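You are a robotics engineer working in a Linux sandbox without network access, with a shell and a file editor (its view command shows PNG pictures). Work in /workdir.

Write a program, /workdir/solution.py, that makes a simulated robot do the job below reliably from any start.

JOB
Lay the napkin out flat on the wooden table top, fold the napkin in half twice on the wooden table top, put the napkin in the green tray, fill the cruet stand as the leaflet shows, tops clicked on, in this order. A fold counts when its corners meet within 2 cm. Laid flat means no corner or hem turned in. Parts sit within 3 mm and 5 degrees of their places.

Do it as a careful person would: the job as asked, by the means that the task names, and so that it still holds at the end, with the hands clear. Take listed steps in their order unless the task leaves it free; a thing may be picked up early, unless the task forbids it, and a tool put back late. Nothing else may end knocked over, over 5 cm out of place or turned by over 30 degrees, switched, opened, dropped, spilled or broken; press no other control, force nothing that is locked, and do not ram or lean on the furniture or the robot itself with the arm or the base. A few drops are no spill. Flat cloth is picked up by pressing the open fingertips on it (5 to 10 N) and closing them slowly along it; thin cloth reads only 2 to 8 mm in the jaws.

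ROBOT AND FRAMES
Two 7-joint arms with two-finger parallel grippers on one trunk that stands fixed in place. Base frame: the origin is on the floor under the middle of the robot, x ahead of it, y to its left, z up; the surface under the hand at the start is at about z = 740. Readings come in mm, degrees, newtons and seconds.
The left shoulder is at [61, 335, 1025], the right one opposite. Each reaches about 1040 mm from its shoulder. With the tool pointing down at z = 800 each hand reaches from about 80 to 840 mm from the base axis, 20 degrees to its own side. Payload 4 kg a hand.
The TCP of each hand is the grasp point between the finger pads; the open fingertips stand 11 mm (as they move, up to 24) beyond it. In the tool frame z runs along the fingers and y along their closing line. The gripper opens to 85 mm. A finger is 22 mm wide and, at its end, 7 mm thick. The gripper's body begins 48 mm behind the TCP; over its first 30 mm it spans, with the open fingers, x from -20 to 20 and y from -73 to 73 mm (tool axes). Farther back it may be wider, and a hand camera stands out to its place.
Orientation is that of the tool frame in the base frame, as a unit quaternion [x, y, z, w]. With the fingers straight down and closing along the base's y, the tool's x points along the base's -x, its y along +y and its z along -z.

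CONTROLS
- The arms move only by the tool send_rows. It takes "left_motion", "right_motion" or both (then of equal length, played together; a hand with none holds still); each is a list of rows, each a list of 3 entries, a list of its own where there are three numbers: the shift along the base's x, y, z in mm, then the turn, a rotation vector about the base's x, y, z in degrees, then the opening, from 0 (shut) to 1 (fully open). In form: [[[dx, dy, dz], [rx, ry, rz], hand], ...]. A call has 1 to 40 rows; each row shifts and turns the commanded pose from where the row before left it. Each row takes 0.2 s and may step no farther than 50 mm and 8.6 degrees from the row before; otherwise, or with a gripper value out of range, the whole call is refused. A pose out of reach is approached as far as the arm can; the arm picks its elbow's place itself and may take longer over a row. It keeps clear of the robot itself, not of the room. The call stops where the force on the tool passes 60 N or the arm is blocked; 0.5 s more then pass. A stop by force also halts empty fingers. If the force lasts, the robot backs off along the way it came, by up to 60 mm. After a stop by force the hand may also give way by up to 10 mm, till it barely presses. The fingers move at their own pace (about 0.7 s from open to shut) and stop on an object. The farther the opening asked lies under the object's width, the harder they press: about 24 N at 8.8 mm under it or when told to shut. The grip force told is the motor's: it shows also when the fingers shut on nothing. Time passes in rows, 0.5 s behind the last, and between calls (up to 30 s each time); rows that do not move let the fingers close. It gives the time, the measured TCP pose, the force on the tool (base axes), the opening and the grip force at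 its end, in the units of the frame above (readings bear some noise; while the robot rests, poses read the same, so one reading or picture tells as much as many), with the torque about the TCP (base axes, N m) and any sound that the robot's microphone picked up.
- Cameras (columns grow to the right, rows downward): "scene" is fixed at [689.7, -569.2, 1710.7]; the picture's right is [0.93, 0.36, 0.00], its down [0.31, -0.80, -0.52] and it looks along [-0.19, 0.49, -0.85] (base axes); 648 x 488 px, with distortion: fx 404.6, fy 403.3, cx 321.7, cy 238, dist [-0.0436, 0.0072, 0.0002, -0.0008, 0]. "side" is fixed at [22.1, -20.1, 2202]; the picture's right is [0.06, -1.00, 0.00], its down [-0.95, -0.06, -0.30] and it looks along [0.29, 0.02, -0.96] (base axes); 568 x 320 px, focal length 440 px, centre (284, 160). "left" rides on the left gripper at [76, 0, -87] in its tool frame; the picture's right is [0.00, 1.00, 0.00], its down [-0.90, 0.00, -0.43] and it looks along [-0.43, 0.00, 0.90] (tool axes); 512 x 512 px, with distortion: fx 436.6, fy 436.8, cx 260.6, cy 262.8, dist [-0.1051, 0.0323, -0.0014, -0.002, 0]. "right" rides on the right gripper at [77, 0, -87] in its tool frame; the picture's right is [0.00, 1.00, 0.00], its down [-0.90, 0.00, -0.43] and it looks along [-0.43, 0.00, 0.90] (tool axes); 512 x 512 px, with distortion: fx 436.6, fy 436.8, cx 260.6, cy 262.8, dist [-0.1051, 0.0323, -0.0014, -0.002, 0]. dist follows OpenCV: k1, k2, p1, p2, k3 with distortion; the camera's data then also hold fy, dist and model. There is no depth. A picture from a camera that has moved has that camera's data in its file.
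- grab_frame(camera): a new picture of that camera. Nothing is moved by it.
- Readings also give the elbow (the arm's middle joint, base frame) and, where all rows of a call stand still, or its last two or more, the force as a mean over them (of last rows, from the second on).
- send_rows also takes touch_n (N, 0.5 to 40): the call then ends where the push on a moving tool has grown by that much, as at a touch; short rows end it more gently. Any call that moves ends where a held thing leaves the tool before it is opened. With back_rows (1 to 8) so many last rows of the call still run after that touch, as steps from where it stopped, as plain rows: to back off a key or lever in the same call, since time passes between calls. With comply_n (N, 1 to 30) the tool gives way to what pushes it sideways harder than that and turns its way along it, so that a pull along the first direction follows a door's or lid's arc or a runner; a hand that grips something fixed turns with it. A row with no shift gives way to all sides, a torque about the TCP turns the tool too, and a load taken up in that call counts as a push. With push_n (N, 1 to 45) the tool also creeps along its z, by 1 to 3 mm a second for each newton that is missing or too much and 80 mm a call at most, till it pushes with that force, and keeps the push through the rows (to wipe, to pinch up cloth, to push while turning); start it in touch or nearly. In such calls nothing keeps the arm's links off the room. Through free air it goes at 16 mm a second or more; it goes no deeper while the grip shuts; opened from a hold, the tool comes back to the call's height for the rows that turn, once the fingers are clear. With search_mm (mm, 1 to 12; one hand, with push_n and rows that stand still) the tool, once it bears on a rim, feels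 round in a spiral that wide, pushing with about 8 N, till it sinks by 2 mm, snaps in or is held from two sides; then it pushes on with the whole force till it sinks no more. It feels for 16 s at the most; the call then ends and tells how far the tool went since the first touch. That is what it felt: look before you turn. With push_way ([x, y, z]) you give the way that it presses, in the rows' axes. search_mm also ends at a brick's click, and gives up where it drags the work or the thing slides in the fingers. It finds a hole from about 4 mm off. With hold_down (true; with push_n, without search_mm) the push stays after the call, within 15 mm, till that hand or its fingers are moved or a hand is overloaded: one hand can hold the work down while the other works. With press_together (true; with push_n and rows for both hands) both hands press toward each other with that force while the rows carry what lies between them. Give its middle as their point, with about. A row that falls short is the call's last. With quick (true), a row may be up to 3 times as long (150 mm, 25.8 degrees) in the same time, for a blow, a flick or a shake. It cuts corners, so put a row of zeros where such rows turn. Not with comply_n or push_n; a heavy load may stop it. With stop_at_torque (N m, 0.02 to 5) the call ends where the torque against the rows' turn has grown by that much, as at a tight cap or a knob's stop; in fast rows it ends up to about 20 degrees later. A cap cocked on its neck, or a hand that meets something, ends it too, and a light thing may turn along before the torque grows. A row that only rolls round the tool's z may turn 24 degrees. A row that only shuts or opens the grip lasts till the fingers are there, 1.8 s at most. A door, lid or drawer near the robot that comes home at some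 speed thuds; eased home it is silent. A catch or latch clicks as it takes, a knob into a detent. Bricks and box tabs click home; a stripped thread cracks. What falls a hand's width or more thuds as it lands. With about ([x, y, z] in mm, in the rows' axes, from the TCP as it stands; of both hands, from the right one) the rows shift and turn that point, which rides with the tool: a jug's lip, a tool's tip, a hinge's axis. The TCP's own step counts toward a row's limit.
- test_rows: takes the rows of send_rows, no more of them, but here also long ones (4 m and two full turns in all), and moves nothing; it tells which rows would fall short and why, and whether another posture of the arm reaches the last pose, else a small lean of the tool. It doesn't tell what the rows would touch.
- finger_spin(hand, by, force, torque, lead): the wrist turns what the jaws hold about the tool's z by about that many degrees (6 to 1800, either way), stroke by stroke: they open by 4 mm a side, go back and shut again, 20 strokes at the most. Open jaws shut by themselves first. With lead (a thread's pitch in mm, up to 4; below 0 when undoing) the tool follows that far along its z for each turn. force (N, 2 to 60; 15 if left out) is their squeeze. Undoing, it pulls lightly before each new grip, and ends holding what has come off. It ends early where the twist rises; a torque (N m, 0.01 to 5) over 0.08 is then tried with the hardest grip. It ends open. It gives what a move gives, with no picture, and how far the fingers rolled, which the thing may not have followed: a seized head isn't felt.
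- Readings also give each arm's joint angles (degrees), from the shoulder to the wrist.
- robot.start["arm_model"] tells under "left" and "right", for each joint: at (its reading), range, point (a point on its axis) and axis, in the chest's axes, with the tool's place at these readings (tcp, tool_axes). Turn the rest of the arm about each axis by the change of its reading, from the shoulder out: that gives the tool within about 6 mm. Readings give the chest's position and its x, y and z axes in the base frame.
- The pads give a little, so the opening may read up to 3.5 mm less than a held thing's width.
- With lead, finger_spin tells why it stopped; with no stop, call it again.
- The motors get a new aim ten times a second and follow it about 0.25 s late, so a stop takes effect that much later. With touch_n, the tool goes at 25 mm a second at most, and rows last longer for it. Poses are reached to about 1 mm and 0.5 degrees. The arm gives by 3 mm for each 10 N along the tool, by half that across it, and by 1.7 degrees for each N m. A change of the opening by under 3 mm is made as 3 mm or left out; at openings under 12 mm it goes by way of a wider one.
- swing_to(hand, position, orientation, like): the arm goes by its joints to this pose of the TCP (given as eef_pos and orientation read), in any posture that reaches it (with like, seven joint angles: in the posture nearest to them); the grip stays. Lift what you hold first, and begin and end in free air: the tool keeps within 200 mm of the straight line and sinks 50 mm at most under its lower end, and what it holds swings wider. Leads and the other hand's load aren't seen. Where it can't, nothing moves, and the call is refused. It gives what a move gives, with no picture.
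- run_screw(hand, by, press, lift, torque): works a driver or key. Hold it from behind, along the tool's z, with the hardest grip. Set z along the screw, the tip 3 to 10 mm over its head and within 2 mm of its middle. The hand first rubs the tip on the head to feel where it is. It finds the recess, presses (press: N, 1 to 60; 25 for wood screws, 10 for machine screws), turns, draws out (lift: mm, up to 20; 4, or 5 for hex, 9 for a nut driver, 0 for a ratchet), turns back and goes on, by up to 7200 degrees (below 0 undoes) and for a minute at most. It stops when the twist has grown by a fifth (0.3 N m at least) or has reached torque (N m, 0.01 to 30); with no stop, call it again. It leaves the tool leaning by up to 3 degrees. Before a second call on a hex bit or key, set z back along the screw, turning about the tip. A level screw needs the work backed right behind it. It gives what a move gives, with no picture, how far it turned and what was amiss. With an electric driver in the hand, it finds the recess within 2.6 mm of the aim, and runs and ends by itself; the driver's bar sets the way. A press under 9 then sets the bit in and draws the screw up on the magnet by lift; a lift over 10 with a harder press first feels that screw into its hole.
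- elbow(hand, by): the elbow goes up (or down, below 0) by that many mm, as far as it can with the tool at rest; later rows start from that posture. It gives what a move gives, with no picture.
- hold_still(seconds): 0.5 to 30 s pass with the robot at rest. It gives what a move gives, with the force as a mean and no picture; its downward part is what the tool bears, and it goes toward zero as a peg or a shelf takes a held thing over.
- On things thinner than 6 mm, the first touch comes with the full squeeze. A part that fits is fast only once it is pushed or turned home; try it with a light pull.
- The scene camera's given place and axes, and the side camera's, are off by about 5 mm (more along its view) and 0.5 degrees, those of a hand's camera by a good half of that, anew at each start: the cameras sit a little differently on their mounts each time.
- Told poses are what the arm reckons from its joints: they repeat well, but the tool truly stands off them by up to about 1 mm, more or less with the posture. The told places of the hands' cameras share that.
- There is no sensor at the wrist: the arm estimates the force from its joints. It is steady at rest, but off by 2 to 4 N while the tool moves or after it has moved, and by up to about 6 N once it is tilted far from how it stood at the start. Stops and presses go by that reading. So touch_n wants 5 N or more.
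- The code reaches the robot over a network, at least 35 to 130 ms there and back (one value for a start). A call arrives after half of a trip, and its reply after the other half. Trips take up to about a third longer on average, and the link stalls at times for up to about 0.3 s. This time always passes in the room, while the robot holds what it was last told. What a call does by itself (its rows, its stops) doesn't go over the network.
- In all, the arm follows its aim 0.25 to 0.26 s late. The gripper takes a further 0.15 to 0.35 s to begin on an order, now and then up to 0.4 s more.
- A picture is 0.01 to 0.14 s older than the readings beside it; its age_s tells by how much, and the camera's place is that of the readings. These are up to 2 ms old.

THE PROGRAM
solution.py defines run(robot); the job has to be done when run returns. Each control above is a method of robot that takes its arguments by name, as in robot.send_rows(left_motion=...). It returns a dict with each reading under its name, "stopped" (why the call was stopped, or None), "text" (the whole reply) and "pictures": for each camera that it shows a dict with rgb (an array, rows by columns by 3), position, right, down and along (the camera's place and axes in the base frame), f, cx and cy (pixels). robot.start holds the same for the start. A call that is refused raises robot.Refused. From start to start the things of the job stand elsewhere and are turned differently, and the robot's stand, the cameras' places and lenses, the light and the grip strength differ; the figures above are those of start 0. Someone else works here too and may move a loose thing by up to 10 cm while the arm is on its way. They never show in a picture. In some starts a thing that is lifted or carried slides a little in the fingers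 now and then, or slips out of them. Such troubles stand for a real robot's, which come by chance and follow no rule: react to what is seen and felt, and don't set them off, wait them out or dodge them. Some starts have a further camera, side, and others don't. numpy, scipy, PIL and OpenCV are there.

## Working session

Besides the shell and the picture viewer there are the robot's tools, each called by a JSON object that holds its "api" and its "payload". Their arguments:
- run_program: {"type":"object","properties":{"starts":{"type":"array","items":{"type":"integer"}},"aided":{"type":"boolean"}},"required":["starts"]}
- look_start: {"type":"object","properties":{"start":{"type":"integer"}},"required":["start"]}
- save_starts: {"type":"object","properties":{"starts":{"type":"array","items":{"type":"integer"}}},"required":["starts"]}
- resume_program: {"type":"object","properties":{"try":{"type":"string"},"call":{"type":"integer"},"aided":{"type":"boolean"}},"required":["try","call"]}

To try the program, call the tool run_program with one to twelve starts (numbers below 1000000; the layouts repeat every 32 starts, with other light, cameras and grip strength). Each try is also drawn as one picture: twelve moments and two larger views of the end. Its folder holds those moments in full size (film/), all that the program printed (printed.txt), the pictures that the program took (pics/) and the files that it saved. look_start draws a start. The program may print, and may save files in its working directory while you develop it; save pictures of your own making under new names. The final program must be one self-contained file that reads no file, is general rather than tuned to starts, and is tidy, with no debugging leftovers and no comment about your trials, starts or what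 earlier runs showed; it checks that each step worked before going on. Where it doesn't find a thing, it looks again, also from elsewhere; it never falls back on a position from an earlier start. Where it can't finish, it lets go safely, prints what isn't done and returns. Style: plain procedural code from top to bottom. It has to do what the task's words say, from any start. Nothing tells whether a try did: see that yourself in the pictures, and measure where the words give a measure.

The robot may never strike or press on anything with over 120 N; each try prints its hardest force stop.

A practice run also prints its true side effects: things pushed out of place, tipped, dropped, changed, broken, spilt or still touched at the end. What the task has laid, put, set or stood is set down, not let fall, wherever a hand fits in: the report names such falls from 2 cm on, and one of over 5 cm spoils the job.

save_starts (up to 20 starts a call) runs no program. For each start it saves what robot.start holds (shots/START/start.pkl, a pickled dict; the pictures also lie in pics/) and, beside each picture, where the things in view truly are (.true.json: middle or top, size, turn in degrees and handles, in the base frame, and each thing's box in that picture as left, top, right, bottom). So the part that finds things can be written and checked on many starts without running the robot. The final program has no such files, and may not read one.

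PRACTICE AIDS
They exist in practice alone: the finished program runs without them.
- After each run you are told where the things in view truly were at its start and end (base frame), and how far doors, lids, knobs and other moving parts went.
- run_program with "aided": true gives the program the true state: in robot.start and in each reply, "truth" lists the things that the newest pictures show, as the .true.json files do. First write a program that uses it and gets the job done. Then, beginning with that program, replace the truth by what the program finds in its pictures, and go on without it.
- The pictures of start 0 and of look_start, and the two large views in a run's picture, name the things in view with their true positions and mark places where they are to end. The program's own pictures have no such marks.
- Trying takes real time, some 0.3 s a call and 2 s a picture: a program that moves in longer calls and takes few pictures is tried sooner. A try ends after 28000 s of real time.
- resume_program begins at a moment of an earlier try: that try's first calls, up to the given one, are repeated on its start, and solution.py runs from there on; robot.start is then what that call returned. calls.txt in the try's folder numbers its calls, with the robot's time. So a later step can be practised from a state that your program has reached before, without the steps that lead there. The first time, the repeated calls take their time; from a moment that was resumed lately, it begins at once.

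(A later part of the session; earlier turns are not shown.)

```bash
cd /workdir; cat dev/p7_napkin.py
```

```text
# ---------------------------------------------------------------- handling the napkin

SIDE = {"left": 1, "right": -1}
FINGERS = 24.0
# Where the fingers pinch a corner: along the hem between the hands, and in from it.
CORNER_PINCH = [37.0, 15.0]
PINCH_WIDTH = 44
# The corners of a fold have to lie closer together than this, as the outline shows them.
CORNERS_MEET = 18.0
MOST_PASSES, MOST_FOLDS = 20, 8


def near_edge():
    return state["board"]["foot"][0] + TABLE_MIDDLE[0] - TABLE_SIZE[0] / 2


def work_middle():
    """The middle of the free strip between the board, the tray, the leaflet and the table's near edge."""
    board, tray = state["board"]["foot"], state["tray"]
    tray_side = tray["foot"][1] - TRAY[0] / np.sqrt(2) * np.cos(np.radians(abs(wrap(tray["yaw"], 90)) - 45))
    y = (board[1] + BOARD[1] / 2 + tray_side) / 2
    x = max(470.0, near_edge() + NAPKIN / 2 + 55)
    far_hem = np.array([(NAPKIN / 2 + 40, side * NAPKIN / 2, TABLE) for side in (1, -1)])
    while local(state["leaflet"], far_hem + [x, y, 0])[:, 0].max() > 0:
        x -= 4
    return np.array([x, y])


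def see_napkin(place, z=TABLE + 1):
    """The whole napkin as the left camera sees it from above; it is searched for if it is not at the place."""
    if distance(position("right"), REST["right"]) > 5:
        rest("right")
    elsewhere = [work_middle() + offset for offset in ((0, 0), (0, 300), (0, -200))]
    for _ in range(7):
        picture = view_from("left", place - [45, 0], 520, 0.0)
        shape = napkin_shape([picture], place, z)
        if shape is None:
            place = elsewhere[0]
            elsewhere = elsewhere[1:] + [place]
            continue
        shape["picture"] = picture
        middle = (shape["outline"].min(0) + shape["outline"].max(0)) / 2
        around = np.c_[shape["outline"], 0 * shape["outline"][:, 0] + z][:, None] + np.mgrid[-9:10:18, -9:10:18, :1].reshape(3, -1).T
        if distance(middle, place) < 25 or distance(middle, place) < 90 and sample(picture["clear"], project(picture, around)).min() > 0.5:
            return shape
        place = middle
    raise Unfinished("the napkin was not found")


def tip_pose(hand, tip, yaw, pitch=0.0, roll=0.0, fingers=FINGERS):
    """The pose with the fingertips' lowest edge at a point, leaning as much more as the arm's reach asks."""
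    way = outward = direction(bearing(hand, tip))
    if abs(direction(yaw) @ outward) > 0.6 and tip[2] < TABLE + 40:
        way = direction(yaw)
    elif tip[0] < 420 and tip[2] > TABLE + 120 and distance(tip, SHOULDER[hand]) < 520:
        way = direction(0)
    for more in sorted(range(-48, 49, 2), key=abs) + [0]:
        axes = tool_axes(yaw, direction(yaw) * pitch + direction(yaw + 90) * roll + way * more)
        point = tip - axes[:, 2] * fingers + UP * 11 * abs(axes[2, 0])
        if wrist_in_range(hand, point, axes):
            break
    return point, axes


def pair_at(middle, z, angle, span, turns, fingers=FINGERS, lag=0.0):
    """Poses of both hands, `span` apart on a line that runs toward the left one; turns are (yaw off the line, pitch, roll).

    The right hand keeps `lag` nearer to the cloth's free end: lower while it hangs, behind once it lies.
    """
    lower = np.clip(z - TABLE - 6, 0, lag)
    offsets = {"left": np.zeros(3), "right": -at_height(direction(angle - 90) * (lag - lower), lower)}
    return {hand: tip_pose(hand, at_height(middle + direction(angle) * SIDE[hand] * span / 2, z) + offsets[hand],
                           angle + turns[hand][0], *turns[hand][1:], fingers=fingers) for hand in turns}


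def gap_between(poses, width):
    balls = hand_balls(width)
    left, right = (poses[hand][0] + balls[:, :3] @ poses[hand][1].T for hand in HANDS)
    return float((np.linalg.norm(left[:, None] - right, axis=2) - balls[:, 3] - balls[:, 3:]).min())


def strain(hand, pose, width):
    """How awkward a pose is for an arm: its lean, its wrist's turn and how near it comes to things."""
    yaw, lean = yaw_and_lean(pose[1])
    swing = abs(wrap(yaw - bearing(hand, pose[0])))
    return (np.linalg.norm(lean) / 12 + max(swing - 130, 0) ** 2 / 150 + max(5 - hand_room([pose], width), 0)
            + 50 * (not wrist_in_range(hand, *pose)))


def plan_pair(stages, span, yaws, width, roll=0.0):
    """The least awkward turns for both hands through stages (middle, z, angle), the first of them on the cloth, and their cost."""
    options = {hand: [] for hand in HANDS}
    for hand in HANDS:
        for yaw in yaws[hand]:
            for pitch in range(-24, 25, 6):
                turns = (yaw, pitch, roll * np.sin(np.radians(yaw + 90)))
                poses = [pair_at(*stage, span, {hand: turns})[hand] for stage in stages]
                askew = abs(poses[0][1][2, 1]) * 57 - abs(roll)
                cost = np.mean([strain(hand, pose, width * (pose is poses[0])) for pose in poses]) + abs(askew)
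                options[hand].append((cost, turns, poses))
    plans = [(left[0] + right[0] + max(38 - min(gap_between(dict(zip(HANDS, poses)), width) for poses in zip(left[2], right[2])), 0) / 4,
              {"left": left[1], "right": right[1]}) for left in options["left"] for right in options["right"]]
    return min(plans, key=lambda plan: plan[0])


def come_over(poses, width, height):
    """Brings the hands to a height over poses, round each other and the things. False if the arms cannot get there."""
    over = {hand: (point + UP * height, axes) for hand, (point, axes) in poses.items()}
    ways = []
    for hand in poses:
        state["grip"][hand] = width
        raise_elbow(hand)
    for level, aside in ((0, 0), (910, 0), (910, 70), (910, 150), (980, 150), (980, 240)):
        stops = [{hand: eased(hand, at_height(point + [0, SIDE[hand] * aside, 0], max(point[2], level)), axes)
                  for hand, (point, axes) in ends.items()}
                 for ends in ({hand: (position(hand), orientation(hand)) for hand in poses}, over)]
        paths = route(stops + [over], 42)
        room = min(hand_room(path, width) for path in paths.values())
        if len(poses) == 2:
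            room = min(room, *(gap_between(dict(zip(paths, both)), width) - 30 for both in zip(*paths.values())))
        ways.append((-min(room, 12) // 3, len(ways), paths))
    for _, _, paths in sorted(ways):
        if in_reach({hand: paths[hand] + [poses[hand]] for hand in poses}):
            return not follow(paths)
    return False


def holding(hands=HANDS):
    return all(opening(hand) > 0.7 for hand in hands)


def clear_off(hands=HANDS):
    """Opens the fingers a little and lifts them off the cloth."""
    set_grip(hands, [12, 24])
    follow(path_to({hand: eased(hand, position(hand) + UP * 90, orientation(hand)) for hand in hands}, 25))


def slide_fingers(ways, widths, force):
    """Takes pressed fingers through openings while each hand moves its way by half of the change, so one finger stays put."""
    start = state["grip"][next(iter(ways))]
    steps = np.abs(np.diff([start, *widths])) / 2
    state["grip"].update({hand: float(widths[-1]) for hand in ways})
    send({f"{hand}_motion": [[[*(way * step).tolist(), 0.0], [0.0, 0.0, 0.0], float(width) / FULL_OPENING]
                             for step, width in zip(steps, widths)] for hand, way in ways.items()}, push_n=force)


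def pinch_up(poses, width, way=np.zeros(2), force=8):
    """Presses the open fingertips on the cloth under them and closes them along it."""
    hands = list(poses)
    follow(path_to({hand: (point - axes[:, 2] * 6, axes) for hand, (point, axes) in poses.items()}, 8), touch_n=12)
    set_grip(hands, [width] * (force - 1), push_n=force)
    slide_fingers({hand: way for hand in hands}, np.linspace(width, 0, 6)[1:], force - 1)
    shift(hands, UP * 12, 10)


def pinch(poses, width, way=np.zeros(2)):
    """Pinches the cloth at the poses. True if each hand then holds it; if not, all have let go."""
    if not come_over(poses, width, 50):
        return False
    pinch_up(poses, width, way)
    held = holding(poses)
    if not held:
        clear_off(list(poses))
    return held


def lay_down(start, end, floor, hang, angle, span, turns, lag=0.0):
    """Lowers hanging cloth along a curve that brushes its hem back on the table and keeps it drawn out behind the hands."""
    shares = np.linspace(0, 1, int(distance(start, end) / 13))
    heights = floor + 6 + hang * (1 - shares ** 1.6) + 24 * np.maximum(1 - shares / 0.2, 0) ** 2
    stops = [pair_at(start + (end - start) * share, z, angle, span, turns, lag=lag) for share, z in zip(shares, heights)]
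    follow(route(stops[:1], 20))
    if follow(route(stops[1:])):
        follow(route(stops[-1:], 15), touch_n=15)


def plain_spots(shape):
    """Places on the napkin where both fingertips land on cloth, with room for the hand."""
    cells = shape["cells"][shape["depth"] >= min(26, 0.7 * shape["depth"].max())][::7]
    room = room_at(np.c_[cells, np.zeros(len(cells)) + TABLE + 10], ["tray"])
    return cells[room >= min(50, room.max())]


def outermost_spots(shape):
    spots = plain_spots(shape)
    return np.unique(spots[np.argmax(spots @ direction(np.arange(0, 360, 30)), axis=0)], axis=0)


def fetch_napkin(shape, aside=0.0):
    """Lifts the napkin by one end off whatever it lies on and lays it lengthwise in the free strip."""
    middle, ways = work_middle() + [0, aside], []
    for spot in outermost_spots(shape):
        in_tray = np.abs(local(state["tray"], at_height(spot, 0))[:2]).max() < TRAY[0] / 2
        tip = at_height(spot, floor_at(spot) + 5 * in_tray)
        outward = distance(spot, shape["cells"].mean(0)) / 20 + state["random"].normal()
        ways += [(strain(hand, tip_pose(hand, tip, yaw), 44) + (hand == "right") + abs(yaw) / 200 - outward, hand, tip, yaw)
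                 for hand in HANDS for yaw in range(-90, 91, 30)]
    _, hand, tip, yaw = min(ways, key=lambda way: way[0])
    state["dropped"] = []
    if hand == "right":
        rest("left")
    if pinch({hand: tip_pose(hand, tip, yaw)}, 44):
        turns, start, end = {hand: (0.0, 0.0, 0.0)}, middle + [165, 0], np.array([max(middle[0] - 180, 290), middle[1]])
        lifted = tip[:2] + (shape["cells"].mean(0) - tip[:2]) * 0.6
        follow(route([{hand: tip_pose(hand, at_height(lifted, TABLE + 370), yaw)}, pair_at(start, TABLE + 370, 0, 0, turns)], 35))
        lay_down(start, end, TABLE + 6, 345, 0, 0, turns)
        clear_off([hand])


def corner_hold(corner, hem):
    along, inward = corner["hems"][hem], corner["hems"][1 - hem]
    return {"point": corner["point"] + along * CORNER_PINCH[0] + inward * CORNER_PINCH[1], "along": along, "inward": inward,
            "corner": corner}


def known_corners(shape):
    """The napkin's own corners in view. One that a hand has just set down is crumpled, but known from before."""
    corners = true_corners(shape)
    for place, earlier in state["dropped"]:
        corner = min(corners, key=lambda corner: distance(corner["point"], place), default=None)
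        if corner and distance(corner["point"], place) < 32 and earlier["score"] > corner["score"]:
            corner.update(red=earlier["red"], score=max(corner["score"], earlier["score"] - 0.08))
    return sorted((corner for corner in corners if corner["score"] > 0.27), key=lambda corner: -corner["score"])[:5]


def ways_to_hold(shape):
    """Pairs of places to lift the napkin by, with their worth: best are two of its corners that share a hem."""
    corners, spots = known_corners(shape), [{"point": spot} for spot in outermost_spots(shape)]
    ways = [(distance(first["point"], second["point"]) / 900, first, second) for index, first in enumerate(spots) for second in spots[:index]]
    for index, first in enumerate(corners):
        for spot in spots:
            hem = int(np.argmax(first["hems"] @ (spot["point"] - first["point"])))
            ways.append((first["score"] - 0.3 + first["hems"][hem] @ (spot["point"] - first["point"]) / 800, corner_hold(first, hem), spot))
        for second in corners[:index]:
            between = second["point"] - first["point"]
            for mine, its in ((0, 1), (1, 0), (0, 0), (1, 1)):
                stripes_fit = first["red"][mine] == second["red"][its] and first["red"][1 - mine] != second["red"][1 - its]
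                facing = (first["hems"][mine] - second["hems"][its]) @ unit(between) / 2
                straight = facing > 0.93 and np.linalg.norm(between) > 255
                if np.linalg.norm(between) < NAPKIN + 12 and (stripes_fit or straight):
                    worth = first["score"] + second["score"] + (0.3 + open_share(shape) ** 2) * facing + 0.2 * (mine != its) - 0.4 * (not stripes_fit) - 0.3
                    ways.append((worth, corner_hold(first, mine), corner_hold(second, its)))
    return [way for way in ways if distance(way[1]["point"], way[2]["point"]) > 135]


def plan_spreading(left, right):
    """How the hands pinch at two places and which way they then draw the napkin out, and the cost of it."""
    between = left["point"] - right["point"]
    plan = {"middle": (left["point"] + right["point"]) / 2, "angle": heading(between), "span": np.linalg.norm(between), "off": {},
            "holds": {"left": left, "right": right}}
    yaws, bulk = {}, 0.0
    for hand, hold in zip(HANDS, (left, right)):
        along = hold.get("along", -SIDE[hand] * unit(between))
        swing = wrap(heading(along) + SIDE[hand] * 90 - bearing(hand, hold["point"]))
        plan["off"][hand] = np.clip(swing, -135, 135) - swing
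        yaws[hand] = [bearing(hand, hold["point"]) + np.clip(swing, -135, 135) - plan["angle"]]
        bulk += hold.get("inward", np.zeros(2)) @ direction(heading(along) + SIDE[hand] * 90)
    plan["way"] = 1 if bulk < -0.5 else -1
    plan["z"] = max(floor_at(left["point"]), floor_at(right["point"]))
    cost, plan["turns"] = plan_pair([(plan["middle"], plan["z"], plan["angle"])], plan["span"], yaws, PINCH_WIDTH)
    crossed = max(abs(wrap(plan["angle"] - 90)) - 95, 0)
    return cost + sum(map(abs, plan["off"].values())) / 12 + crossed / 8 + 2 * (plan["way"] < 0), plan


def choose_holds(shape, boldness):
    """The best plan to spread the napkin, or None; the bolder, the more of a chance the lesser ones get."""
    ways = [(worth + boldness * state["random"].normal(), first, second) for worth, first, second in ways_to_hold(shape)]
    plans = []
    for worth, first, second in sorted(ways, key=lambda way: -way[0])[:24]:
        for holds in ((first, second), (second, first)):
            if holds[0]["point"][1] > holds[1]["point"][1] - 90 and all(cost > -worth for cost, _ in plans):
                cost, plan = plan_spreading(*holds)
                plans += [(cost / 15 - worth, plan)] * int(cost < 14)
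    return min(plans, key=lambda entry: entry[0])[1] if plans else None


def spread(plan):
    """Lifts the napkin by two places, draws it taut and lays it down again. False if the hands found no hold."""
    span, turns, way = plan["span"], plan["turns"], plan["way"]
    if not pinch(pair_at(plan["middle"], plan["z"], plan["angle"], span, turns), PINCH_WIDTH):
        return False
    (x, y), angle = work_middle(), 90 + wrap(plan["angle"] - 90)
    end = x + NAPKIN / 2 - CORNER_PINCH[1] if way > 0 else max(near_edge() + 34, 245)
    start = max(end - 390, 235) if way > 0 else min(end + 390, x + NAPKIN / 2 + 5)
    start, end = np.array([start, y]), np.array([end, y])
    level = {hand: np.array([plan["off"][hand] - 90, 0.0, 0.0]) for hand in HANDS}
    stops = [pair_at(plan["middle"], TABLE + 110, angle, span - 12, turns)]
    for share in (0.25, 0.5, 0.75, 1.0):
        blend = {hand: level[hand] + (1 - share) * (turns[hand] + np.array([plan["angle"] - angle, 0, 0]) - level[hand]) for hand in HANDS}
        stops.append(pair_at(plan["middle"] + ([x, y] - plan["middle"]) * share, TABLE + min(110 + 330 * share, 335),
                             angle + (90 - angle) * share, min(span - 12, span + (205 - span) * share), blend))
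    follow(route(stops, 35))
    tips = [position(hand) + orientation(hand)[:, 2] * FINGERS for hand in HANDS]
    wide = np.arange(3.0, (276 - distance(*tips)) / 2, 3.0)
    if len(wide) and holding():
        follow({hand: [(position(hand) + [0, SIDE[hand] * step, 0], orientation(hand)) for step in wide] for hand in HANDS}, touch_n=6)
    span = distance(*(position(hand) + orientation(hand)[:, 2] * FINGERS for hand in HANDS)) - 4
    lay_down(start, end, TABLE, 284, 90, span, level)
    if span < 255:
        set_grip(HANDS, [0] * 4, push_n=4)
        slide_fingers({hand: np.array([0.0, SIDE[hand]]) for hand in HANDS}, [13, 28, *[PINCH_WIDTH] * 3], 4)
    clear_off()
    state["dropped"] = [(end + [way * CORNER_PINCH[1], SIDE[hand] * (span / 2 + 40)], hold["corner"])
                        for hand, hold in plan["holds"].items() if "corner" in hold]
    return True


def both_ways(stages, span, yaws, width, roll=0.0):
    """The better of the two ways to share out the ends of a line: its cost, stages and turns."""
    plans = []
    for flip in (0, 180):
        turned = [(middle, z, angle + flip) for middle, z, angle in stages]
        crossed = max(abs(wrap(turned[0][2] - 90)) - 95, 0)
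        if crossed < 45:
            cost, turns = plan_pair(turned, span, dict.fromkeys(HANDS, yaws), width, roll * (1 - flip / 90))
            plans.append((cost + crossed / 8, turned, turns))
    return min(plans, key=lambda plan: plan[0])


def smooth(shape, corners):
    """Draws ridges out of the spread napkin with the open fingertips of both hands, wherever it lies too narrow."""
    pulls = 0
    for first, second, third, fourth in (corners, np.roll(corners, -1, axis=0)):
        for share in (0.18, 0.82):
            ends = [shape["outline"][np.argmin(np.linalg.norm(shape["outline"] - a - (b - a) * share, axis=1))]
                    for a, b in ((fourth, third), (first, second))]
            width, middle = distance(*ends), np.mean(ends, axis=0)
            if width > NAPKIN - 7:
                continue
            _, ((_, _, angle),), turns = both_ways([(middle, TABLE, heading(ends[0] - ends[1]))], width - 64, (0, 180), FULL_OPENING)
            over, on = (pair_at(middle, TABLE + up, angle, width - 2 * inset, turns, fingertip_reach(FULL_OPENING))
                        for up, inset in ((20, 32), (4, 12)))
            if come_over(over, FULL_OPENING, 25):
                follow(route([over, on], 10))
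                set_grip(HANDS, [FULL_OPENING] * 4, push_n=5)
                step = at_height(direction(angle), 0) * (NAPKIN + 4 - width) / 10
                follow({hand: [(position(hand) + SIDE[hand] * step * count, orientation(hand)) for count in range(1, 6)] for hand in HANDS}, push_n=4)
                shift(HANDS, UP * 45, 25)
                pulls += 1
    return pulls


def on_free_wood(shape):
    line = np.c_[shape["outline"], np.zeros(len(shape["outline"])) + TABLE]
    return board_distance(line[:, :2]).min() > -1 and room_at(line).min() > -3


def lay_flat():
    """Works on the napkin until it lies flat on the wood: it is smoothed while that helps, and else spread anew."""
    state["dropped"] = []
    before = misses = passes = 0
    while passes < MOST_PASSES:
        shape = see_napkin(work_middle())
        corners, sides, stray = as_rectangle(shape)
        share = open_share(shape)
        if before + 0.015 < share < 0.975 and sides.min() > NAPKIN - 60 and stray < 30 and smooth(shape, corners):
            before = share
            continue
        if share > 0.955 and nothing_turned_in(shape) and on_free_wood(shape):
            return shape
        before, passes = 0, passes + 1
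        plan = misses < 2 and choose_holds(shape, 0.04 * min(passes - 1, 4) + 0.12 * misses)
        if plan:
            misses = 0 if spread(plan) else misses + 1
        else:
            fetch_napkin(shape)
            misses = 0
    raise Unfinished("the napkin could not be laid flat")


def folded_to(shape, length, width):
    """Whether the napkin's outline has the size that even layers give."""
    _, sides, stray = as_rectangle(shape)
    excess = np.sort(sides) - [width, width, length, length]
    return stray < 15 and excess.min() > -16 and excess.max() < 14


def corners_meet(shape):
    """Whether the twice folded napkin has its corners together. Those that lie apart jut from the outline as steps."""
    corners = as_rectangle(shape)[0]
    line = shape["outline"][np.linalg.norm(shape["outline"] - corners[0], axis=1) < 60]
    steps = line[np.argmax(line @ direction(heading(corners[0] - corners[2]) + np.array([-31, 31])), axis=0)] if len(line) else corners[:2]
    return folded_to(shape, NAPKIN / 2, NAPKIN / 2) and distance(*steps) < CORNERS_MEET


def fold_first(shape):
    """Lifts the flat napkin by its midline and lays it down toward the left, so that the halves lie on each other."""
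    middle, corners = work_middle(), as_rectangle(shape)[0]
    far, near = (hem_middle(shape["picture"], *corners[pair]) for pair in ([1, 2], [3, 0]))
    centre, span, start, end = (far + near) / 2, distance(far, near) - 32, middle - [0, 140], middle + [0, 125]
    stages = [(centre, TABLE, heading(far - near)), (start, TABLE + 165, 0), (end, TABLE, 0)]
    _, ((_, _, angle), (_, _, square), _), turns = both_ways(stages, span, (0, 180), 38)
    if pinch(pair_at(centre, TABLE, angle, span, turns), 38):
        follow(route([pair_at(centre - [0, 30], TABLE + 170, angle, span, turns)], 20))
        lay_down(start, end, TABLE, 135, square, span * 1.02, turns)
        clear_off()
    return see_napkin(middle)


def fold_second(shape):
    """Folds the strip across. The left hand lifts its closed side first, which raises a ridge in both layers for the right hand."""
    corners = as_rectangle(shape)[0]
    middle = np.array([work_middle()[0], corners.mean(0)[1]])
    closed, loose = (hem_middle(shape["picture"], *corners[pair]) for pair in ([2, 3], [0, 1]))
    across, angle = unit(closed - loose), heading(closed - loose)
    left, right = closed - across * 13, loose + across * 18 - [3, 0]
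    centre, span, start, end = (left + right) / 2, distance(left, right), middle - [145, 0], middle + [85, 0]
    turns = {"left": (0, -8, 0), "right": (180, -8, 0)}
    if pinch({"left": tip_pose("left", at_height(left, TABLE), angle, -8)}, 38):
        raised = loose + across * np.sqrt(distance(left, loose) ** 2 - 92 ** 2)
        move("left", *tip_pose("left", at_height(raised, TABLE + 82), angle, -8), speed=15)
        point, axes = tip_pose("right", at_height(right, TABLE), angle + 180, -14)
        if come_over({"right": (point - at_height(across * 40, 0), axes)}, 36, 50):
            for width in (36, 46, 56):
                state["grip"]["right"] = width
                move("right", point + UP * 25, axes, speed=12)
                pinch_up({"right": (point, axes)}, width, force=6)
                if opening("right") > 2.4:
                    break
            follow(route([pair_at(centre - across * 10, TABLE + 92, angle, span - 3, turns, lag=18),
                          pair_at(centre - [30, 0], TABLE + 170, angle, span, turns, lag=18)], 20))
            follow(route([pair_at(start, TABLE + 165, 90, span * 1.015, turns, lag=18)], 25))
            lay_down(start, end, TABLE, 135, 90, span * 1.015, turns, lag=18)
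            set_grip(HANDS, [0] * 4, push_n=4)
            shift(HANDS, np.array([45.0, 0.0, 0.0]), 6, push_n=4)
        else:
            move("left", *tip_pose("left", at_height(left, TABLE + 8), angle, -8), speed=15)
        clear_off()
    return see_napkin(middle + [45, 0])


def locate_tray():
    """Fixes the tray's place from above; it is looked for from farther off if it is not where it was."""
    for away, reach in ((490, 30), (600, 150), (660, 150)):
        near = state["tray"]["foot"][:2]
        tray = find_patch([view_from("left", near, away, 0.0)], "tray", TRAY, TABLE + TRAY[2] - 2, near, reach, range(-45, 45, 5))
        if tray["score"] > 0.45:
            state["tray"] = tray
            return
    raise Unfinished("the tray was not found")


def put_in_tray(shape):
    """Takes the folded napkin by its far crease, one finger of each hand on it and one beyond, and lays it in the tray."""
    tray, corners, width = state["tray"], as_rectangle(shape)[0], 58
    angle, square = heading(corners[2] - corners[1]), 90 + wrap(tray["yaw"], 90)
    ahead, span = direction(angle - 90), distance(corners[1], corners[2]) - 44
    middle = corners[1:3].mean(0) - ahead * 15
    start, end = (tray["foot"][:2] + direction(square - 90) * along for along in (-135, 54))
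    stages = [(middle, TABLE + 3, angle), (start, TABLE + 165, square), (end, TABLE + 5, square)]
    _, turns = plan_pair(stages, span, dict.fromkeys(HANDS, (0, 180)), width, 8)
    if not pinch(pair_at(*stages[0], span, turns), width, -ahead):
        return see_napkin(corners.mean(0))
    turns = {hand: (*turns[hand][:2], 0.0) for hand in HANDS}
    lifted = middle - ahead * 60
    follow(route([pair_at(lifted + (start - lifted) * share, TABLE + 215, angle + (square - angle) * share, span, turns)
                  for share in (0.0, 0.33, 0.67, 1.0)], 22))
    lay_down(start, end, TABLE + 9, 150, square, span, turns)
    clear_off()
    return see_napkin(tray["foot"][:2], TABLE + 9)


def in_tray(shape):
    line = np.c_[shape["outline"], np.zeros(len(shape["outline"]))]
    return np.abs(local(state["tray"], line)[:, :2]).max() < TRAY[0] / 2 - 6


def uncover_stand():
    """Takes the napkin off the stand, if it lies on it."""
    for _ in range(3):
        shape = see_napkin(work_middle() - [0, 60])
        if "stand" in state:
            top = state["stand"]["foot"] + np.mgrid[-55:56:5, -55:56:5, 26:27].reshape(3, -1).T @ turn([0, 0, -state["stand"]["yaw"]])
            if sample(softened(shape["picture"], "red", 1.0), project(shape["picture"], top)).mean() < 0.04:
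                return
        fetch_napkin(shape, 70)
        rest("left")
        survey(["stand"])


def do_napkin():
    """A fold whose corners do not meet is shaken out and made anew."""
    for _ in range(MOST_FOLDS):
        shape = fold_first(lay_flat())
        if not folded_to(shape, NAPKIN, NAPKIN / 2):
            continue
        shape = fold_second(shape)
        for _ in range(3):
            if corners_meet(shape):
                locate_tray()
                shape = put_in_tray(see_napkin(shape["cells"].mean(0)))
                if in_tray(shape) and corners_meet(shape):
                    return
    raise Unfinished("the napkin could not be folded neatly and put in the tray")
```

```bash
cd /workdir; cat dev/p6_cloth.py dev/p8_job.py dev/p9_run.py dev/xlib.py dev/x5.py dev/build.sh dev/ed.py dev/nl.py
```

```text
# ---------------------------------------------------------------- seeing the napkin

# The napkin's side, its stripes and the narrower stripe along each hem.
NAPKIN, STRIPE, HEM_STRIPE = 312.0, 14.65, 9.5


def napkin_shape(pictures, middle, z=TABLE + 1):
    """The napkin as seen from straight above: its outline, anticlockwise, and its cells of one mm. None if not in view."""
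    red, places = plan_view(pictures, "red", middle, 360, z, 1)
    free = on_table(places)
    red = (free & (red > 0.5)).astype(np.uint8)
    checks = cv2.morphologyEx(red, cv2.MORPH_CLOSE, disc(31))
    cloth, pale = (plan_view(pictures, name, middle, 360, z, 1)[0] for name in ("cloth", "paleness"))
    cloth = (cloth > 0.5) & (pale > 0.7 * np.median(np.r_[pale[red > 0], 0]))
    rim = cv2.dilate(red, disc(31)) & cloth & (board_distance(places[..., :2]) > 1)
    count, labels, sizes, _ = cv2.connectedComponentsWithStats(cv2.morphologyEx(checks | rim, cv2.MORPH_OPEN, disc(5)))
    if count < 2 or sizes[1:, cv2.CC_STAT_AREA].max() < 5000:
        return None
    mask = ndimage.binary_fill_holes(labels == 1 + np.argmax(sizes[1:, cv2.CC_STAT_AREA]))
    border = max(cv2.findContours(mask.astype(np.uint8), cv2.RETR_EXTERNAL, cv2.CHAIN_APPROX_NONE)[0], key=len)[:, 0]
    line = ndimage.gaussian_filter1d(places[border[:, 1], border[:, 0], :2], 1.5, axis=0, mode="wrap")
    if cv2.contourArea(line.astype(np.float32), oriented=True) < 0:
        line = line[::-1]
    return {"outline": line, "cells": places[mask][:, :2], "depth": ndimage.distance_transform_edt(mask)[mask]}


def corner_match(picture, values, sigma):
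    """How well corners (x, y, heading of the first hem) match, for each colouring of the stripes at their two hems."""
    steps = np.arange(2.0, 39.0, 3.0)
    patch = np.stack(np.meshgrid(steps, steps, indexing="ij"), -1).reshape(-1, 2)
    stripes = np.floor((patch - HEM_STRIPE) / STRIPE)
    patterns = np.array([np.array([0.0, 0.4, 1.0])[((stripes + 1 + reds) % 2).sum(1).astype(int)]
                         for reds in ((0, 0), (0, 1), (1, 0), (1, 1))])
    hems = [np.vstack([np.c_[steps, 0 * steps + side], np.c_[0 * steps + side, steps]]) for side in (2.0, -2.0)]
    frames = turn(np.outer(values[:, 2], -UP))[:, :2]
    redness, inside, outside = (
        sample(softened(picture, name, sigma / 2), project(picture, np.c_[values[:, :2], 0 * values[:, 0] + TABLE + 2][:, None] + points @ frames))
        for name, points in (("redness", patch), ("cloth", hems[0]), ("cloth", hems[1])))
    redness, patterns = (layer - layer.mean(1, keepdims=True) for layer in (redness, patterns))
    likeness = redness @ patterns.T / np.outer(np.linalg.norm(redness, axis=1) + 0.1, np.linalg.norm(patterns, axis=1))
    return likeness * np.maximum((inside - outside).mean(1, keepdims=True), 0)


def corner_near(picture, point, yaw, reach):
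    """The best match for a corner of the napkin near a point: its place, its two hems, their colours and its score."""
    guesses = grid_about(point, reach, 3, yaw + np.arange(-20, 21, 5))
    values, score = best_fit(lambda values, sigma: corner_match(picture, values, sigma).max(1), guesses, [1.5, 1.5, 3])
    second_is_red, first_is_red = divmod(int(corner_match(picture, values[None], 1.0).argmax()), 2)
    return {"point": values[:2], "hems": direction(values[2] + np.array([0, 90])).T, "red": (first_is_red, second_is_red), "score": score}


def true_corners(shape):
    """The corners of the outline, each with how well it has the stripes of the napkin's own corners."""
    line = shape["outline"]
    ahead, behind = (np.roll(line, step, axis=0) - line for step in (-22, 22))
    angle = (heading(behind.T) - heading(ahead.T)) % 360
    sharpest = np.nonzero((angle == ndimage.minimum_filter1d(angle, 31, mode="wrap")) & (angle < 135))[0]
    return [corner_near(shape["picture"], line[index], heading(ahead[index]) + angle[index] / 2 - 45, 6) for index in sharpest]


def as_rectangle(shape):
    """Straight lines through the outline's four sides: their corners, anticlockwise from the near right, their lengths and its worst stray."""
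    line = shape["outline"]
    corners = cv2.boxPoints(cv2.minAreaRect(line.astype(np.float32))).astype(float)
    corners = corners[np.argsort(heading((corners - corners.mean(0)).T))]
    for _ in range(3):
        sides = []
        for first, second in zip(corners, np.roll(corners, -1, axis=0)):
            along = unit(second - first)
            share, off = (line - first) @ along / distance(first, second), (line - first) @ [-along[1], along[0]]
            near = line[(share > 0.08) & (share < 0.92) & (np.abs(off) < 40)]
            vx, vy, x, y = cv2.fitLine(np.vstack([near, first, second]).astype(np.float32), cv2.DIST_HUBER, 2, 0.01, 0.01)[:, 0]
            sides.append([vy, -vx, vy * x - vx * y])
        corners = np.array([np.linalg.lstsq(pair[:, :2], pair[:, 2], rcond=None)[0]
                            for pair in np.stack([np.roll(sides, 1, axis=0), sides], 1)])
    stray = max(abs(cv2.pointPolygonTest(corners.astype(np.float32), point.tolist(), True)) for point in line[::3])
    gaps = np.linalg.norm(line[:, None] - corners, axis=2).min(0)
    return corners, np.linalg.norm(np.roll(corners, -1, axis=0) - corners, axis=1), max(stray, gaps.max() - 3)


def open_share(shape):
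    return len(shape["cells"]) / NAPKIN ** 2


def nothing_turned_in(shape):
    """Whether the spread napkin shows its own corners and hems. Opposite hems differ in colour; one turned in shows the wrong one."""
    rough = as_rectangle(shape)[0]
    corners = [corner_near(shape["picture"], point, heading(after - point), 9) for point, after in zip(rough, np.roll(rough, -1, axis=0))]
    points, reds = (np.array([corner[key] for corner in corners]) for key in ("point", "red"))
    colours_fit = all(reds[:, 0] == np.roll(reds[:, 1], -1)) and all(reds[:, 0] != np.roll(reds[:, 0], 2))
    dent = max(cv2.pointPolygonTest(points.astype(np.float32), point.tolist(), True) for point in shape["outline"][::3])
    shortest = np.linalg.norm(points - np.roll(points, 1, axis=0), axis=1).min()
    return colours_fit and min(corner["score"] for corner in corners) > 0.22 and dent < 11 and shortest > NAPKIN - 16


def hem_middle(picture, first, second):
    """The napkin's own middle on the side from one corner to the next: the nearest place where its stripes change."""
    along, middle = unit(second - first), (first + second) / 2
    offsets, depths = np.arange(-2 * STRIPE, 2 * STRIPE, 0.5), np.arange(3, 3 + 2 * STRIPE)
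    places = at_height(middle, TABLE + 1) + offsets[:, None, None] * at_height(along, 0) + depths[:, None] * np.cross(UP, at_height(along, 0))
    profile = sample(softened(picture, "redness", 0.5), project(picture, places)).mean(1)
    reddest = np.angle((profile - profile.mean()) @ np.exp(1j * np.pi * offsets / STRIPE)) * STRIPE / np.pi
    return middle + along * wrap(reddest + STRIPE / 2, STRIPE)


# ---------------------------------------------------------------- the job

def clear_work_area():
    """Moves the bottles and the stand out of the strip where the napkin is to be spread."""
    if "stand" not in state:
        uncover_stand()
        rest("left")
    for name in KINDS:
        persist(park_part, name)
    uncover_stand()
    rest("left")
    persist(park_stand)


def let_go_safely():
    """Sets down whatever the hands still hold and lifts them."""
    for hand in HANDS:
        if state["grip"][hand] == 0:
            shift([hand], UP * (TABLE + 15 - position(hand)[2]), 8, touch_n=7)
            set_grip([hand], [min(opening(hand) + 24, FULL_OPENING)])
            withdraw(hand, 70)
    state.pop("held", None)


def attempt(what, step, *arguments):
    """Takes a step of the job; where it fails, lets go and tells what is not done."""
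    try:
        step(*arguments)
    except (Unfinished, state["robot"].Refused) as reason:
        print(f"Not done: {what} ({reason})")
        let_go_safely()
        return False
    return True


def run(robot):
    state.update(robot=robot, reply=robot.start, grip=dict.fromkeys(HANDS, FULL_OPENING), cameras={}, placed=[], clicks=0,
                 random=np.random.default_rng(0))
    if attempt("any of the job", first_look):
        attempt("clearing a place for the napkin", clear_work_area)
        attempt("the napkin", do_napkin)
        attempt("the cruet stand", fill_stand)
        for hand in HANDS:
            rest(hand)


import time, json, traceback
LOG=open('log.txt','w'); JL=open('joints.txt','w')
np.set_printoptions(suppress=True,linewidth=170,precision=1)
def log(*a):
    print(*a,file=LOG,flush=True)
X={'n':0,'calls':0,'truth':{},'tag':''}
class Spy:
    def __init__(s,robot): s.r=robot; s.start=robot.start; s.Refused=robot.Refused
    def __getattr__(s,name):
        def call(**k):
            r=getattr(s.r,name)(**k); X['calls']+=1
            if 'right_eef_pos' in r: print(X['calls'],name,r['clock'],*(f"{h[0]} {np.round(r[h+'_eef_pos'])} {np.round(r[h+'_joint angles'])}" for h in HANDS),file=JL,flush=True)
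            if name=='grab_frame':
                X['n']+=1; h=k['camera']; p=r['pictures'][h]; f=f"x{X['n']:03d}_{X['tag']}"; X['file']=f
                cv2.imwrite(f+'.png',p['rgb'][:,:,::-1]); d={a:(v.tolist() if hasattr(v,'tolist') else v) for a,v in p.items() if a!='rgb'}
                if h in HANDS: d.update(hand=h,tcp=position(h).tolist(),axes=orientation(h).tolist(),opening=opening(h))
                d['truth']=X['last']=r.get('truth') or []; json.dump(d,open(f+'.json','w'))
            elif name=='send_rows':
                hs=[h for h in HANDS if h+'_motion' in k]; o={a:v for a,v in k.items() if 'motion' not in a}
                extra=[l for l in r['text'].split('\n') if l.startswith(('heard','the right tool','the left tool')) or 'short' in l]
                if o or r['stopped'] or extra or X.get('all') or (len(k[hs[0]+'_motion'])==1 and not any(k[hs[0]+'_motion'][0][0])):
                    log(f"    c{X['calls']} t{r['clock']:.0f}",*(f"{h[0]}{np.array(r[h+'_eef_pos'])} F{np.array(r[h+'_contact_force']).round()} o{r[h+'_opening']}" for h in hs),o or '',(r['stopped'] or '').split(':',1)[-1][:46],[e[:130] for e in extra] or '',reading(hs[0],'joint angles').round() if 'short' in r['text'] else '')
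            elif name=='test_rows' and 'fall short' in r['text']: log('    test:',r['text'][:170].replace('\n',' ').replace('(1 is at the shoulder)',''),reading([h for h in HANDS if h+'_motion' in k][0],'joint angles').round())
            elif name=='elbow': log('    elbow',reading(k['hand'],'joint angles').round(),'->',np.round(r[k['hand']+'_joint angles']))
            return r
        return call
def true_of(name):
    return [t for t in X.get('last',[]) if t['name']=={'pourer':'pourer','top':'shaker top'}.get(KINDS.get(name),{'stand':'cruet stand'}.get(name,name))]
def short(a):
    if isinstance(a,dict): return a.get('name','{}')
    if isinstance(a,(float,np.floating)): return f'{a:.0f}'
    return a if isinstance(a,(str,int,bool)) else ''
def trace(name,after=None):
    f=globals()[name]
    def g(*a,**k):
        old=X['tag']; X['tag']=(name+'-'+str(short(a[0]) if a else '')).replace(' ','-').strip('-')
        if not after: log(f"{name} {' '.join(str(short(x)) for x in a)} c{X['calls']} t{state['reply']['clock']:.0f}")
        try: r=f(*a,**k)
        except Lost: log('  LOST in',name); raise
        finally: X['tag']=old
        if after: after(r,*a)
        return r
    g.__name__=name; globals()[name]=g
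def a_locate(r,name,yaw):
    s=state[name]; c=s['foot']+s['axis']*height_of(name)/2; T=true_of(name); t=min(T,key=lambda t:distance(t['centre'],c)) if T else None
    log('  locate',name,X['file'][:4],c.round(),f"tilt {tilt_of(s['axis']):.0f} to {heading(s['axis']):.0f} s{s['score']:.2f}",*(('err',c-t['centre'],'tilt',t['tilt']) if t else ()))
def a_stand(r,yaw,*a):
    s=state['stand']; T=true_of('stand')
    log('  stand',X['file'][:4],s['foot'].round(),f"s{s['score']:.2f}",*(('err',s['foot']+13*UP-T[0]['centre'],round(wrap(s['yaw']-T[0]['yaw'],90),1)) if T else ()))
    if not a and state['placed']:
        n=state['placed'][-1]; c=seat_of(n)+UP*height_of(n)/2; T=true_of(n)
        if T: t=min(T,key=lambda t:distance(t['centre'],c)); log('  PLACED',n,'true-seat',t['centre']-c,'tilt',t['tilt'])
def a_take(r,name,up): log('  took',name,*(('foot',r['foot'],'pitch',round(np.degrees(np.arctan2(r['axis'][0],-r['axis'][2]))),'gf',state['reply']['right_gripper_force']) if r else ('NONE',)))
def xinit(robot):
    state.update(robot=Spy(robot),reply=robot.start,cameras={},placed=[],clicks=0,random=np.random.default_rng(0),grip={h:(85.0 if robot.start[h+'_opening']>80 else 0.0 if robot.start[h+'_opening']<9 else robot.start[h+'_opening']) for h in HANDS})
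    for n in('survey','set_aside','lay_ready','recover','mount','park_stand','fit_in','press_home','first_look'): trace(n)
    trace('locate',a_locate); trace('locate_stand',a_stand); trace('take',a_take); trace('sits_in_place',lambda r,n:log('  sits',n,r)); before('let_go',lambda:'held' in state and 'stand' in state and log('  depth',round(foot_height(state['held'])-seat_of(state['held']['name'])[2],1))); X['t0']=time.time()
def guarded(f,*a):
    try: f(*a); log('DONE',f.__name__,f"t{state['reply']['clock']:.0f} real {time.time()-X['t0']:.0f}"); return True
    except Unfinished as e: log('UNFINISHED',f.__name__,e)
    except Exception: log('CRASH',traceback.format_exc()[-900:])

def plan_png(shape,tag,marks=()):
    p=shape['picture']; o=np.arange(-200,200,1.0); mid=(shape['outline'].min(0)+shape['outline'].max(0))/2; P=np.stack(np.meshgrid(mid[0]-o,mid[1]-o,[741.],indexing='ij'),-1)[:,:,0]
    im=cv2.remap(p['rgb'][:,:,::-1].copy(),project(p,P).astype(np.float32),None,cv2.INTER_CUBIC); px=lambda q:(int(round(mid[1]-q[1]+200)),int(round(mid[0]-q[0]+200)))
    for q in shape['outline'][::5]: cv2.circle(im,px(q),0,(255,255,0),-1)
    for i,q in enumerate(shape['truth'].get('own_corners',[])): cv2.putText(im,str(i),px(q),0,0.45,(255,0,0),2); cv2.circle(im,px(q),2,(255,0,0),-1)
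    for a,b,col in marks: cv2.line(im,px(a),px(b),col,2)
    cv2.putText(im,tag,(4,392),0,0.6,(0,255,255),2); cv2.imwrite(shape['file'],im)
def a_see(shape,*a):
    T=true_of('napkin'); t=shape['truth']=T[0] if T else {}; c,sides,stray=as_rectangle(shape); shape['file']='n'+X['file'][1:4]+'.png'; X['shape']=shape
    C=np.array(t.get('own_corners',np.zeros((4,3)))); d=lambda i,j:round(distance(C[i],C[j])); D=sorted(d(i,j) for i in range(4) for j in range(i))
    shape['tag']=f"{t.get('lies_open')} "+(f"gap {D[-1]}" if D[-1]<60 else f"gaps {D[0]},{D[1]}" if D[1]<60 else '')+f" st{stray:.0f}"; plan_png(shape,shape['tag'])
    log('  SEE',shape['file'],shape['tag'],'sides',sides.round(),'z',C[:,2]-740,'top',t.get('top_z'),'mid',c.mean(0).round())
def a_pinch(r,poses,width,*a):
    log('  pinch',width,*(f"{h[0]} yaw {yaw_and_lean(p[1])[0]:.0f} lean {np.linalg.norm(yaw_and_lean(p[1])[1]):.0f} o{opening(h)}" for h,p in poses.items()))
    if 'shape' in X: plan_png(X['shape'],X['shape']['tag'],[((p[0]+p[1][:,2]*24-p[1][:,1]*width/2),(p[0]+p[1][:,2]*24+p[1][:,1]*width/2),(0,255,0) if h=='left' else (255,0,255)) for h,p in poses.items()])
def a_corners(r,*a): log('  corners',*(f"{k['score']:.2f}{k['red']}:{np.argmin(D)}/{D.min():.0f}".replace(', ','') for k in r[:5] for D in [np.linalg.norm(np.array(X['shape']['truth'].get('own_corners',np.zeros((4,3))))[:,:2]-k['point'],axis=1)]))
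def a_lay(r,start,end,floor,hang,angle,span,turns,lag=0):
    log('  laid',start.round(),end.round(),f'span {span:.0f}',*(f"{h[0]} o{opening(h)} err {np.linalg.norm(position(h)-pair_at(end,floor+6,angle,span,turns)[h][0]):.0f}" for h in turns))
    if 100<hang<160: peek('laid',('right',))
def napkin_traces():
    for n in('spread','smooth','fetch_napkin','fold_first','fold_second','put_in_tray','uncover_stand'): trace(n)
    trace('see_napkin',a_see); trace('pinch_up',a_pinch); trace('known_corners',a_corners); trace('lay_down',a_lay); trace('corners_meet',a_meet)
    trace('choose_holds',lambda r,*a:log('  holds',r and ''.join('C' if 'corner' in h else 'a' for h in r['holds'].values())+f" span {r['span']:.0f} way {r['way']} angle {r['angle']:.0f}"))
    trace('locate_tray',lambda r:log('  tray',state['tray']))
def a_meet(r,shape):
    c=as_rectangle(shape)[0]; L=shape['outline'][np.linalg.norm(shape['outline']-c[0],axis=1)<60]; o=heading(c[0]-c[2])
    log('  MEET',bool(r),shape['tag'],[round(distance(*L[np.argmax(L@direction(o+np.array([-a,a])),axis=0)])) for a in (27,31,35)] if len(L) else '',(np.array(shape['truth'].get('own_corners',np.zeros((4,3))))-[0,0,740]).astype(int).tolist())

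def resumed(robot,board,tray,leaflet):
    r=robot.hold_still(seconds=0.5); robot.start.update({k:v for k,v in r.items() if k not in robot.start})
    robot.start.setdefault('arm_model',{'left':{'axis':[[0,0,-1]]*7,'tool_axes':[[0,0,-1]]*3},'right':{'axis':[[0,0,1]]*7,'tool_axes':[[0,0,-1]]*3}})
    xinit(robot); napkin_traces(); state['reply']=r
    for k,v in (('board',board),('tray',tray),('leaflet',leaflet)): state[k]={'foot':np.array([v[0],v[1],740.]),'yaw':v[2]}
def peek(tag,cams=('scene',)):
    for c in cams: X['tag']=tag+'-'+c; state['robot'].grab_frame(camera=c)
    T=true_of('napkin')
    if T: C=np.array(T[0]['own_corners']); log('  PEEK',tag,X['file'][:4],(C-[0,0,740]).astype(int).tolist(),'top',T[0]['top_z'],[opening(h) for h in HANDS])
def before(name,f):
    g=globals()[name]; globals()[name]=lambda *a,**k:(f(),g(*a,**k))[1]
def after(name,f):
    g=globals()[name]; globals()[name]=lambda *a,**k:(g(*a,**k),f())[0]
def run(robot):
    xinit(robot); napkin_traces(); globals().update(MOST_PASSES=9,MOST_FOLDS=2,print=lambda *a,**k:(LOG.write(' '.join(map(str,a))+'\n'),LOG.flush()))
    f=choose_holds
    def capped(*a):
        if state['reply']['clock']>620: raise Unfinished('time cap')
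        return f(*a)
    globals()['choose_holds']=capped
    if guarded(first_look):
        for step in (clear_work_area,do_napkin,fill_stand): guarded(step) or let_go_safely()
        for h in HANDS: rest(h)
#!/bin/bash
# build.sh [experiment]: assembles solution.py
cd /workdir
if [ -n "$1" ]; then cat dev/p[0-8]*.py dev/xlib.py dev/$1.py > solution.py; else cat dev/p[0-9]*.py > solution.py; fi
python3 -m py_compile solution.py && wc -l solution.py
def edit(f):
    global s,F
    F='/workdir/dev/'+f; s=open(F).read()
def save(): open(F,'w').write(s)
def rep(a,b):
    global s
    assert s.count(a)==1,(s.count(a),a)
    s=s.replace(a,b)
def block(start,end,new):
    global s
    i=s.index(start); j=s.index(end,i) if end else len(s)
    s=s[:i]+new+s[j:]
import sys,re,glob
for d in sorted(glob.glob(f'/workdir/runs/{sys.argv[1]}_*'),key=lambda d:int(d.split('start')[1])):
    if len(sys.argv)>2 and d.split('start')[1] not in sys.argv[2:]: continue
    out=[]
    for l in open(d+'/log.txt'):
        l=l.strip()
        if l.startswith('SEE'): m=re.match(r'SEE n(\d+).png (.*?) +st',l); out.append(f'[{m[2]}]')
        elif l.startswith('holds'): w=l.split(); out.append(w[1]+(('+' if w[5]=='1' else '-') if len(w)>2 else ''))
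        elif l.startswith(('smooth','fetch','fold_','put_in')): out.append(l.split()[0].replace('_napkin','').replace('fold_','F').upper()[:5])
        elif l.startswith('pinch') and ' o0.' in l: out.append('miss')
        elif l.startswith('MEET'): out.append('meet'+l.split()[1][0])
        elif l.startswith(('DONE','UNFIN','CRASH','Not done')): out.append('\n   <'+l[:110]+'>')
    print(d.split('/')[-1],' '.join(out))
```

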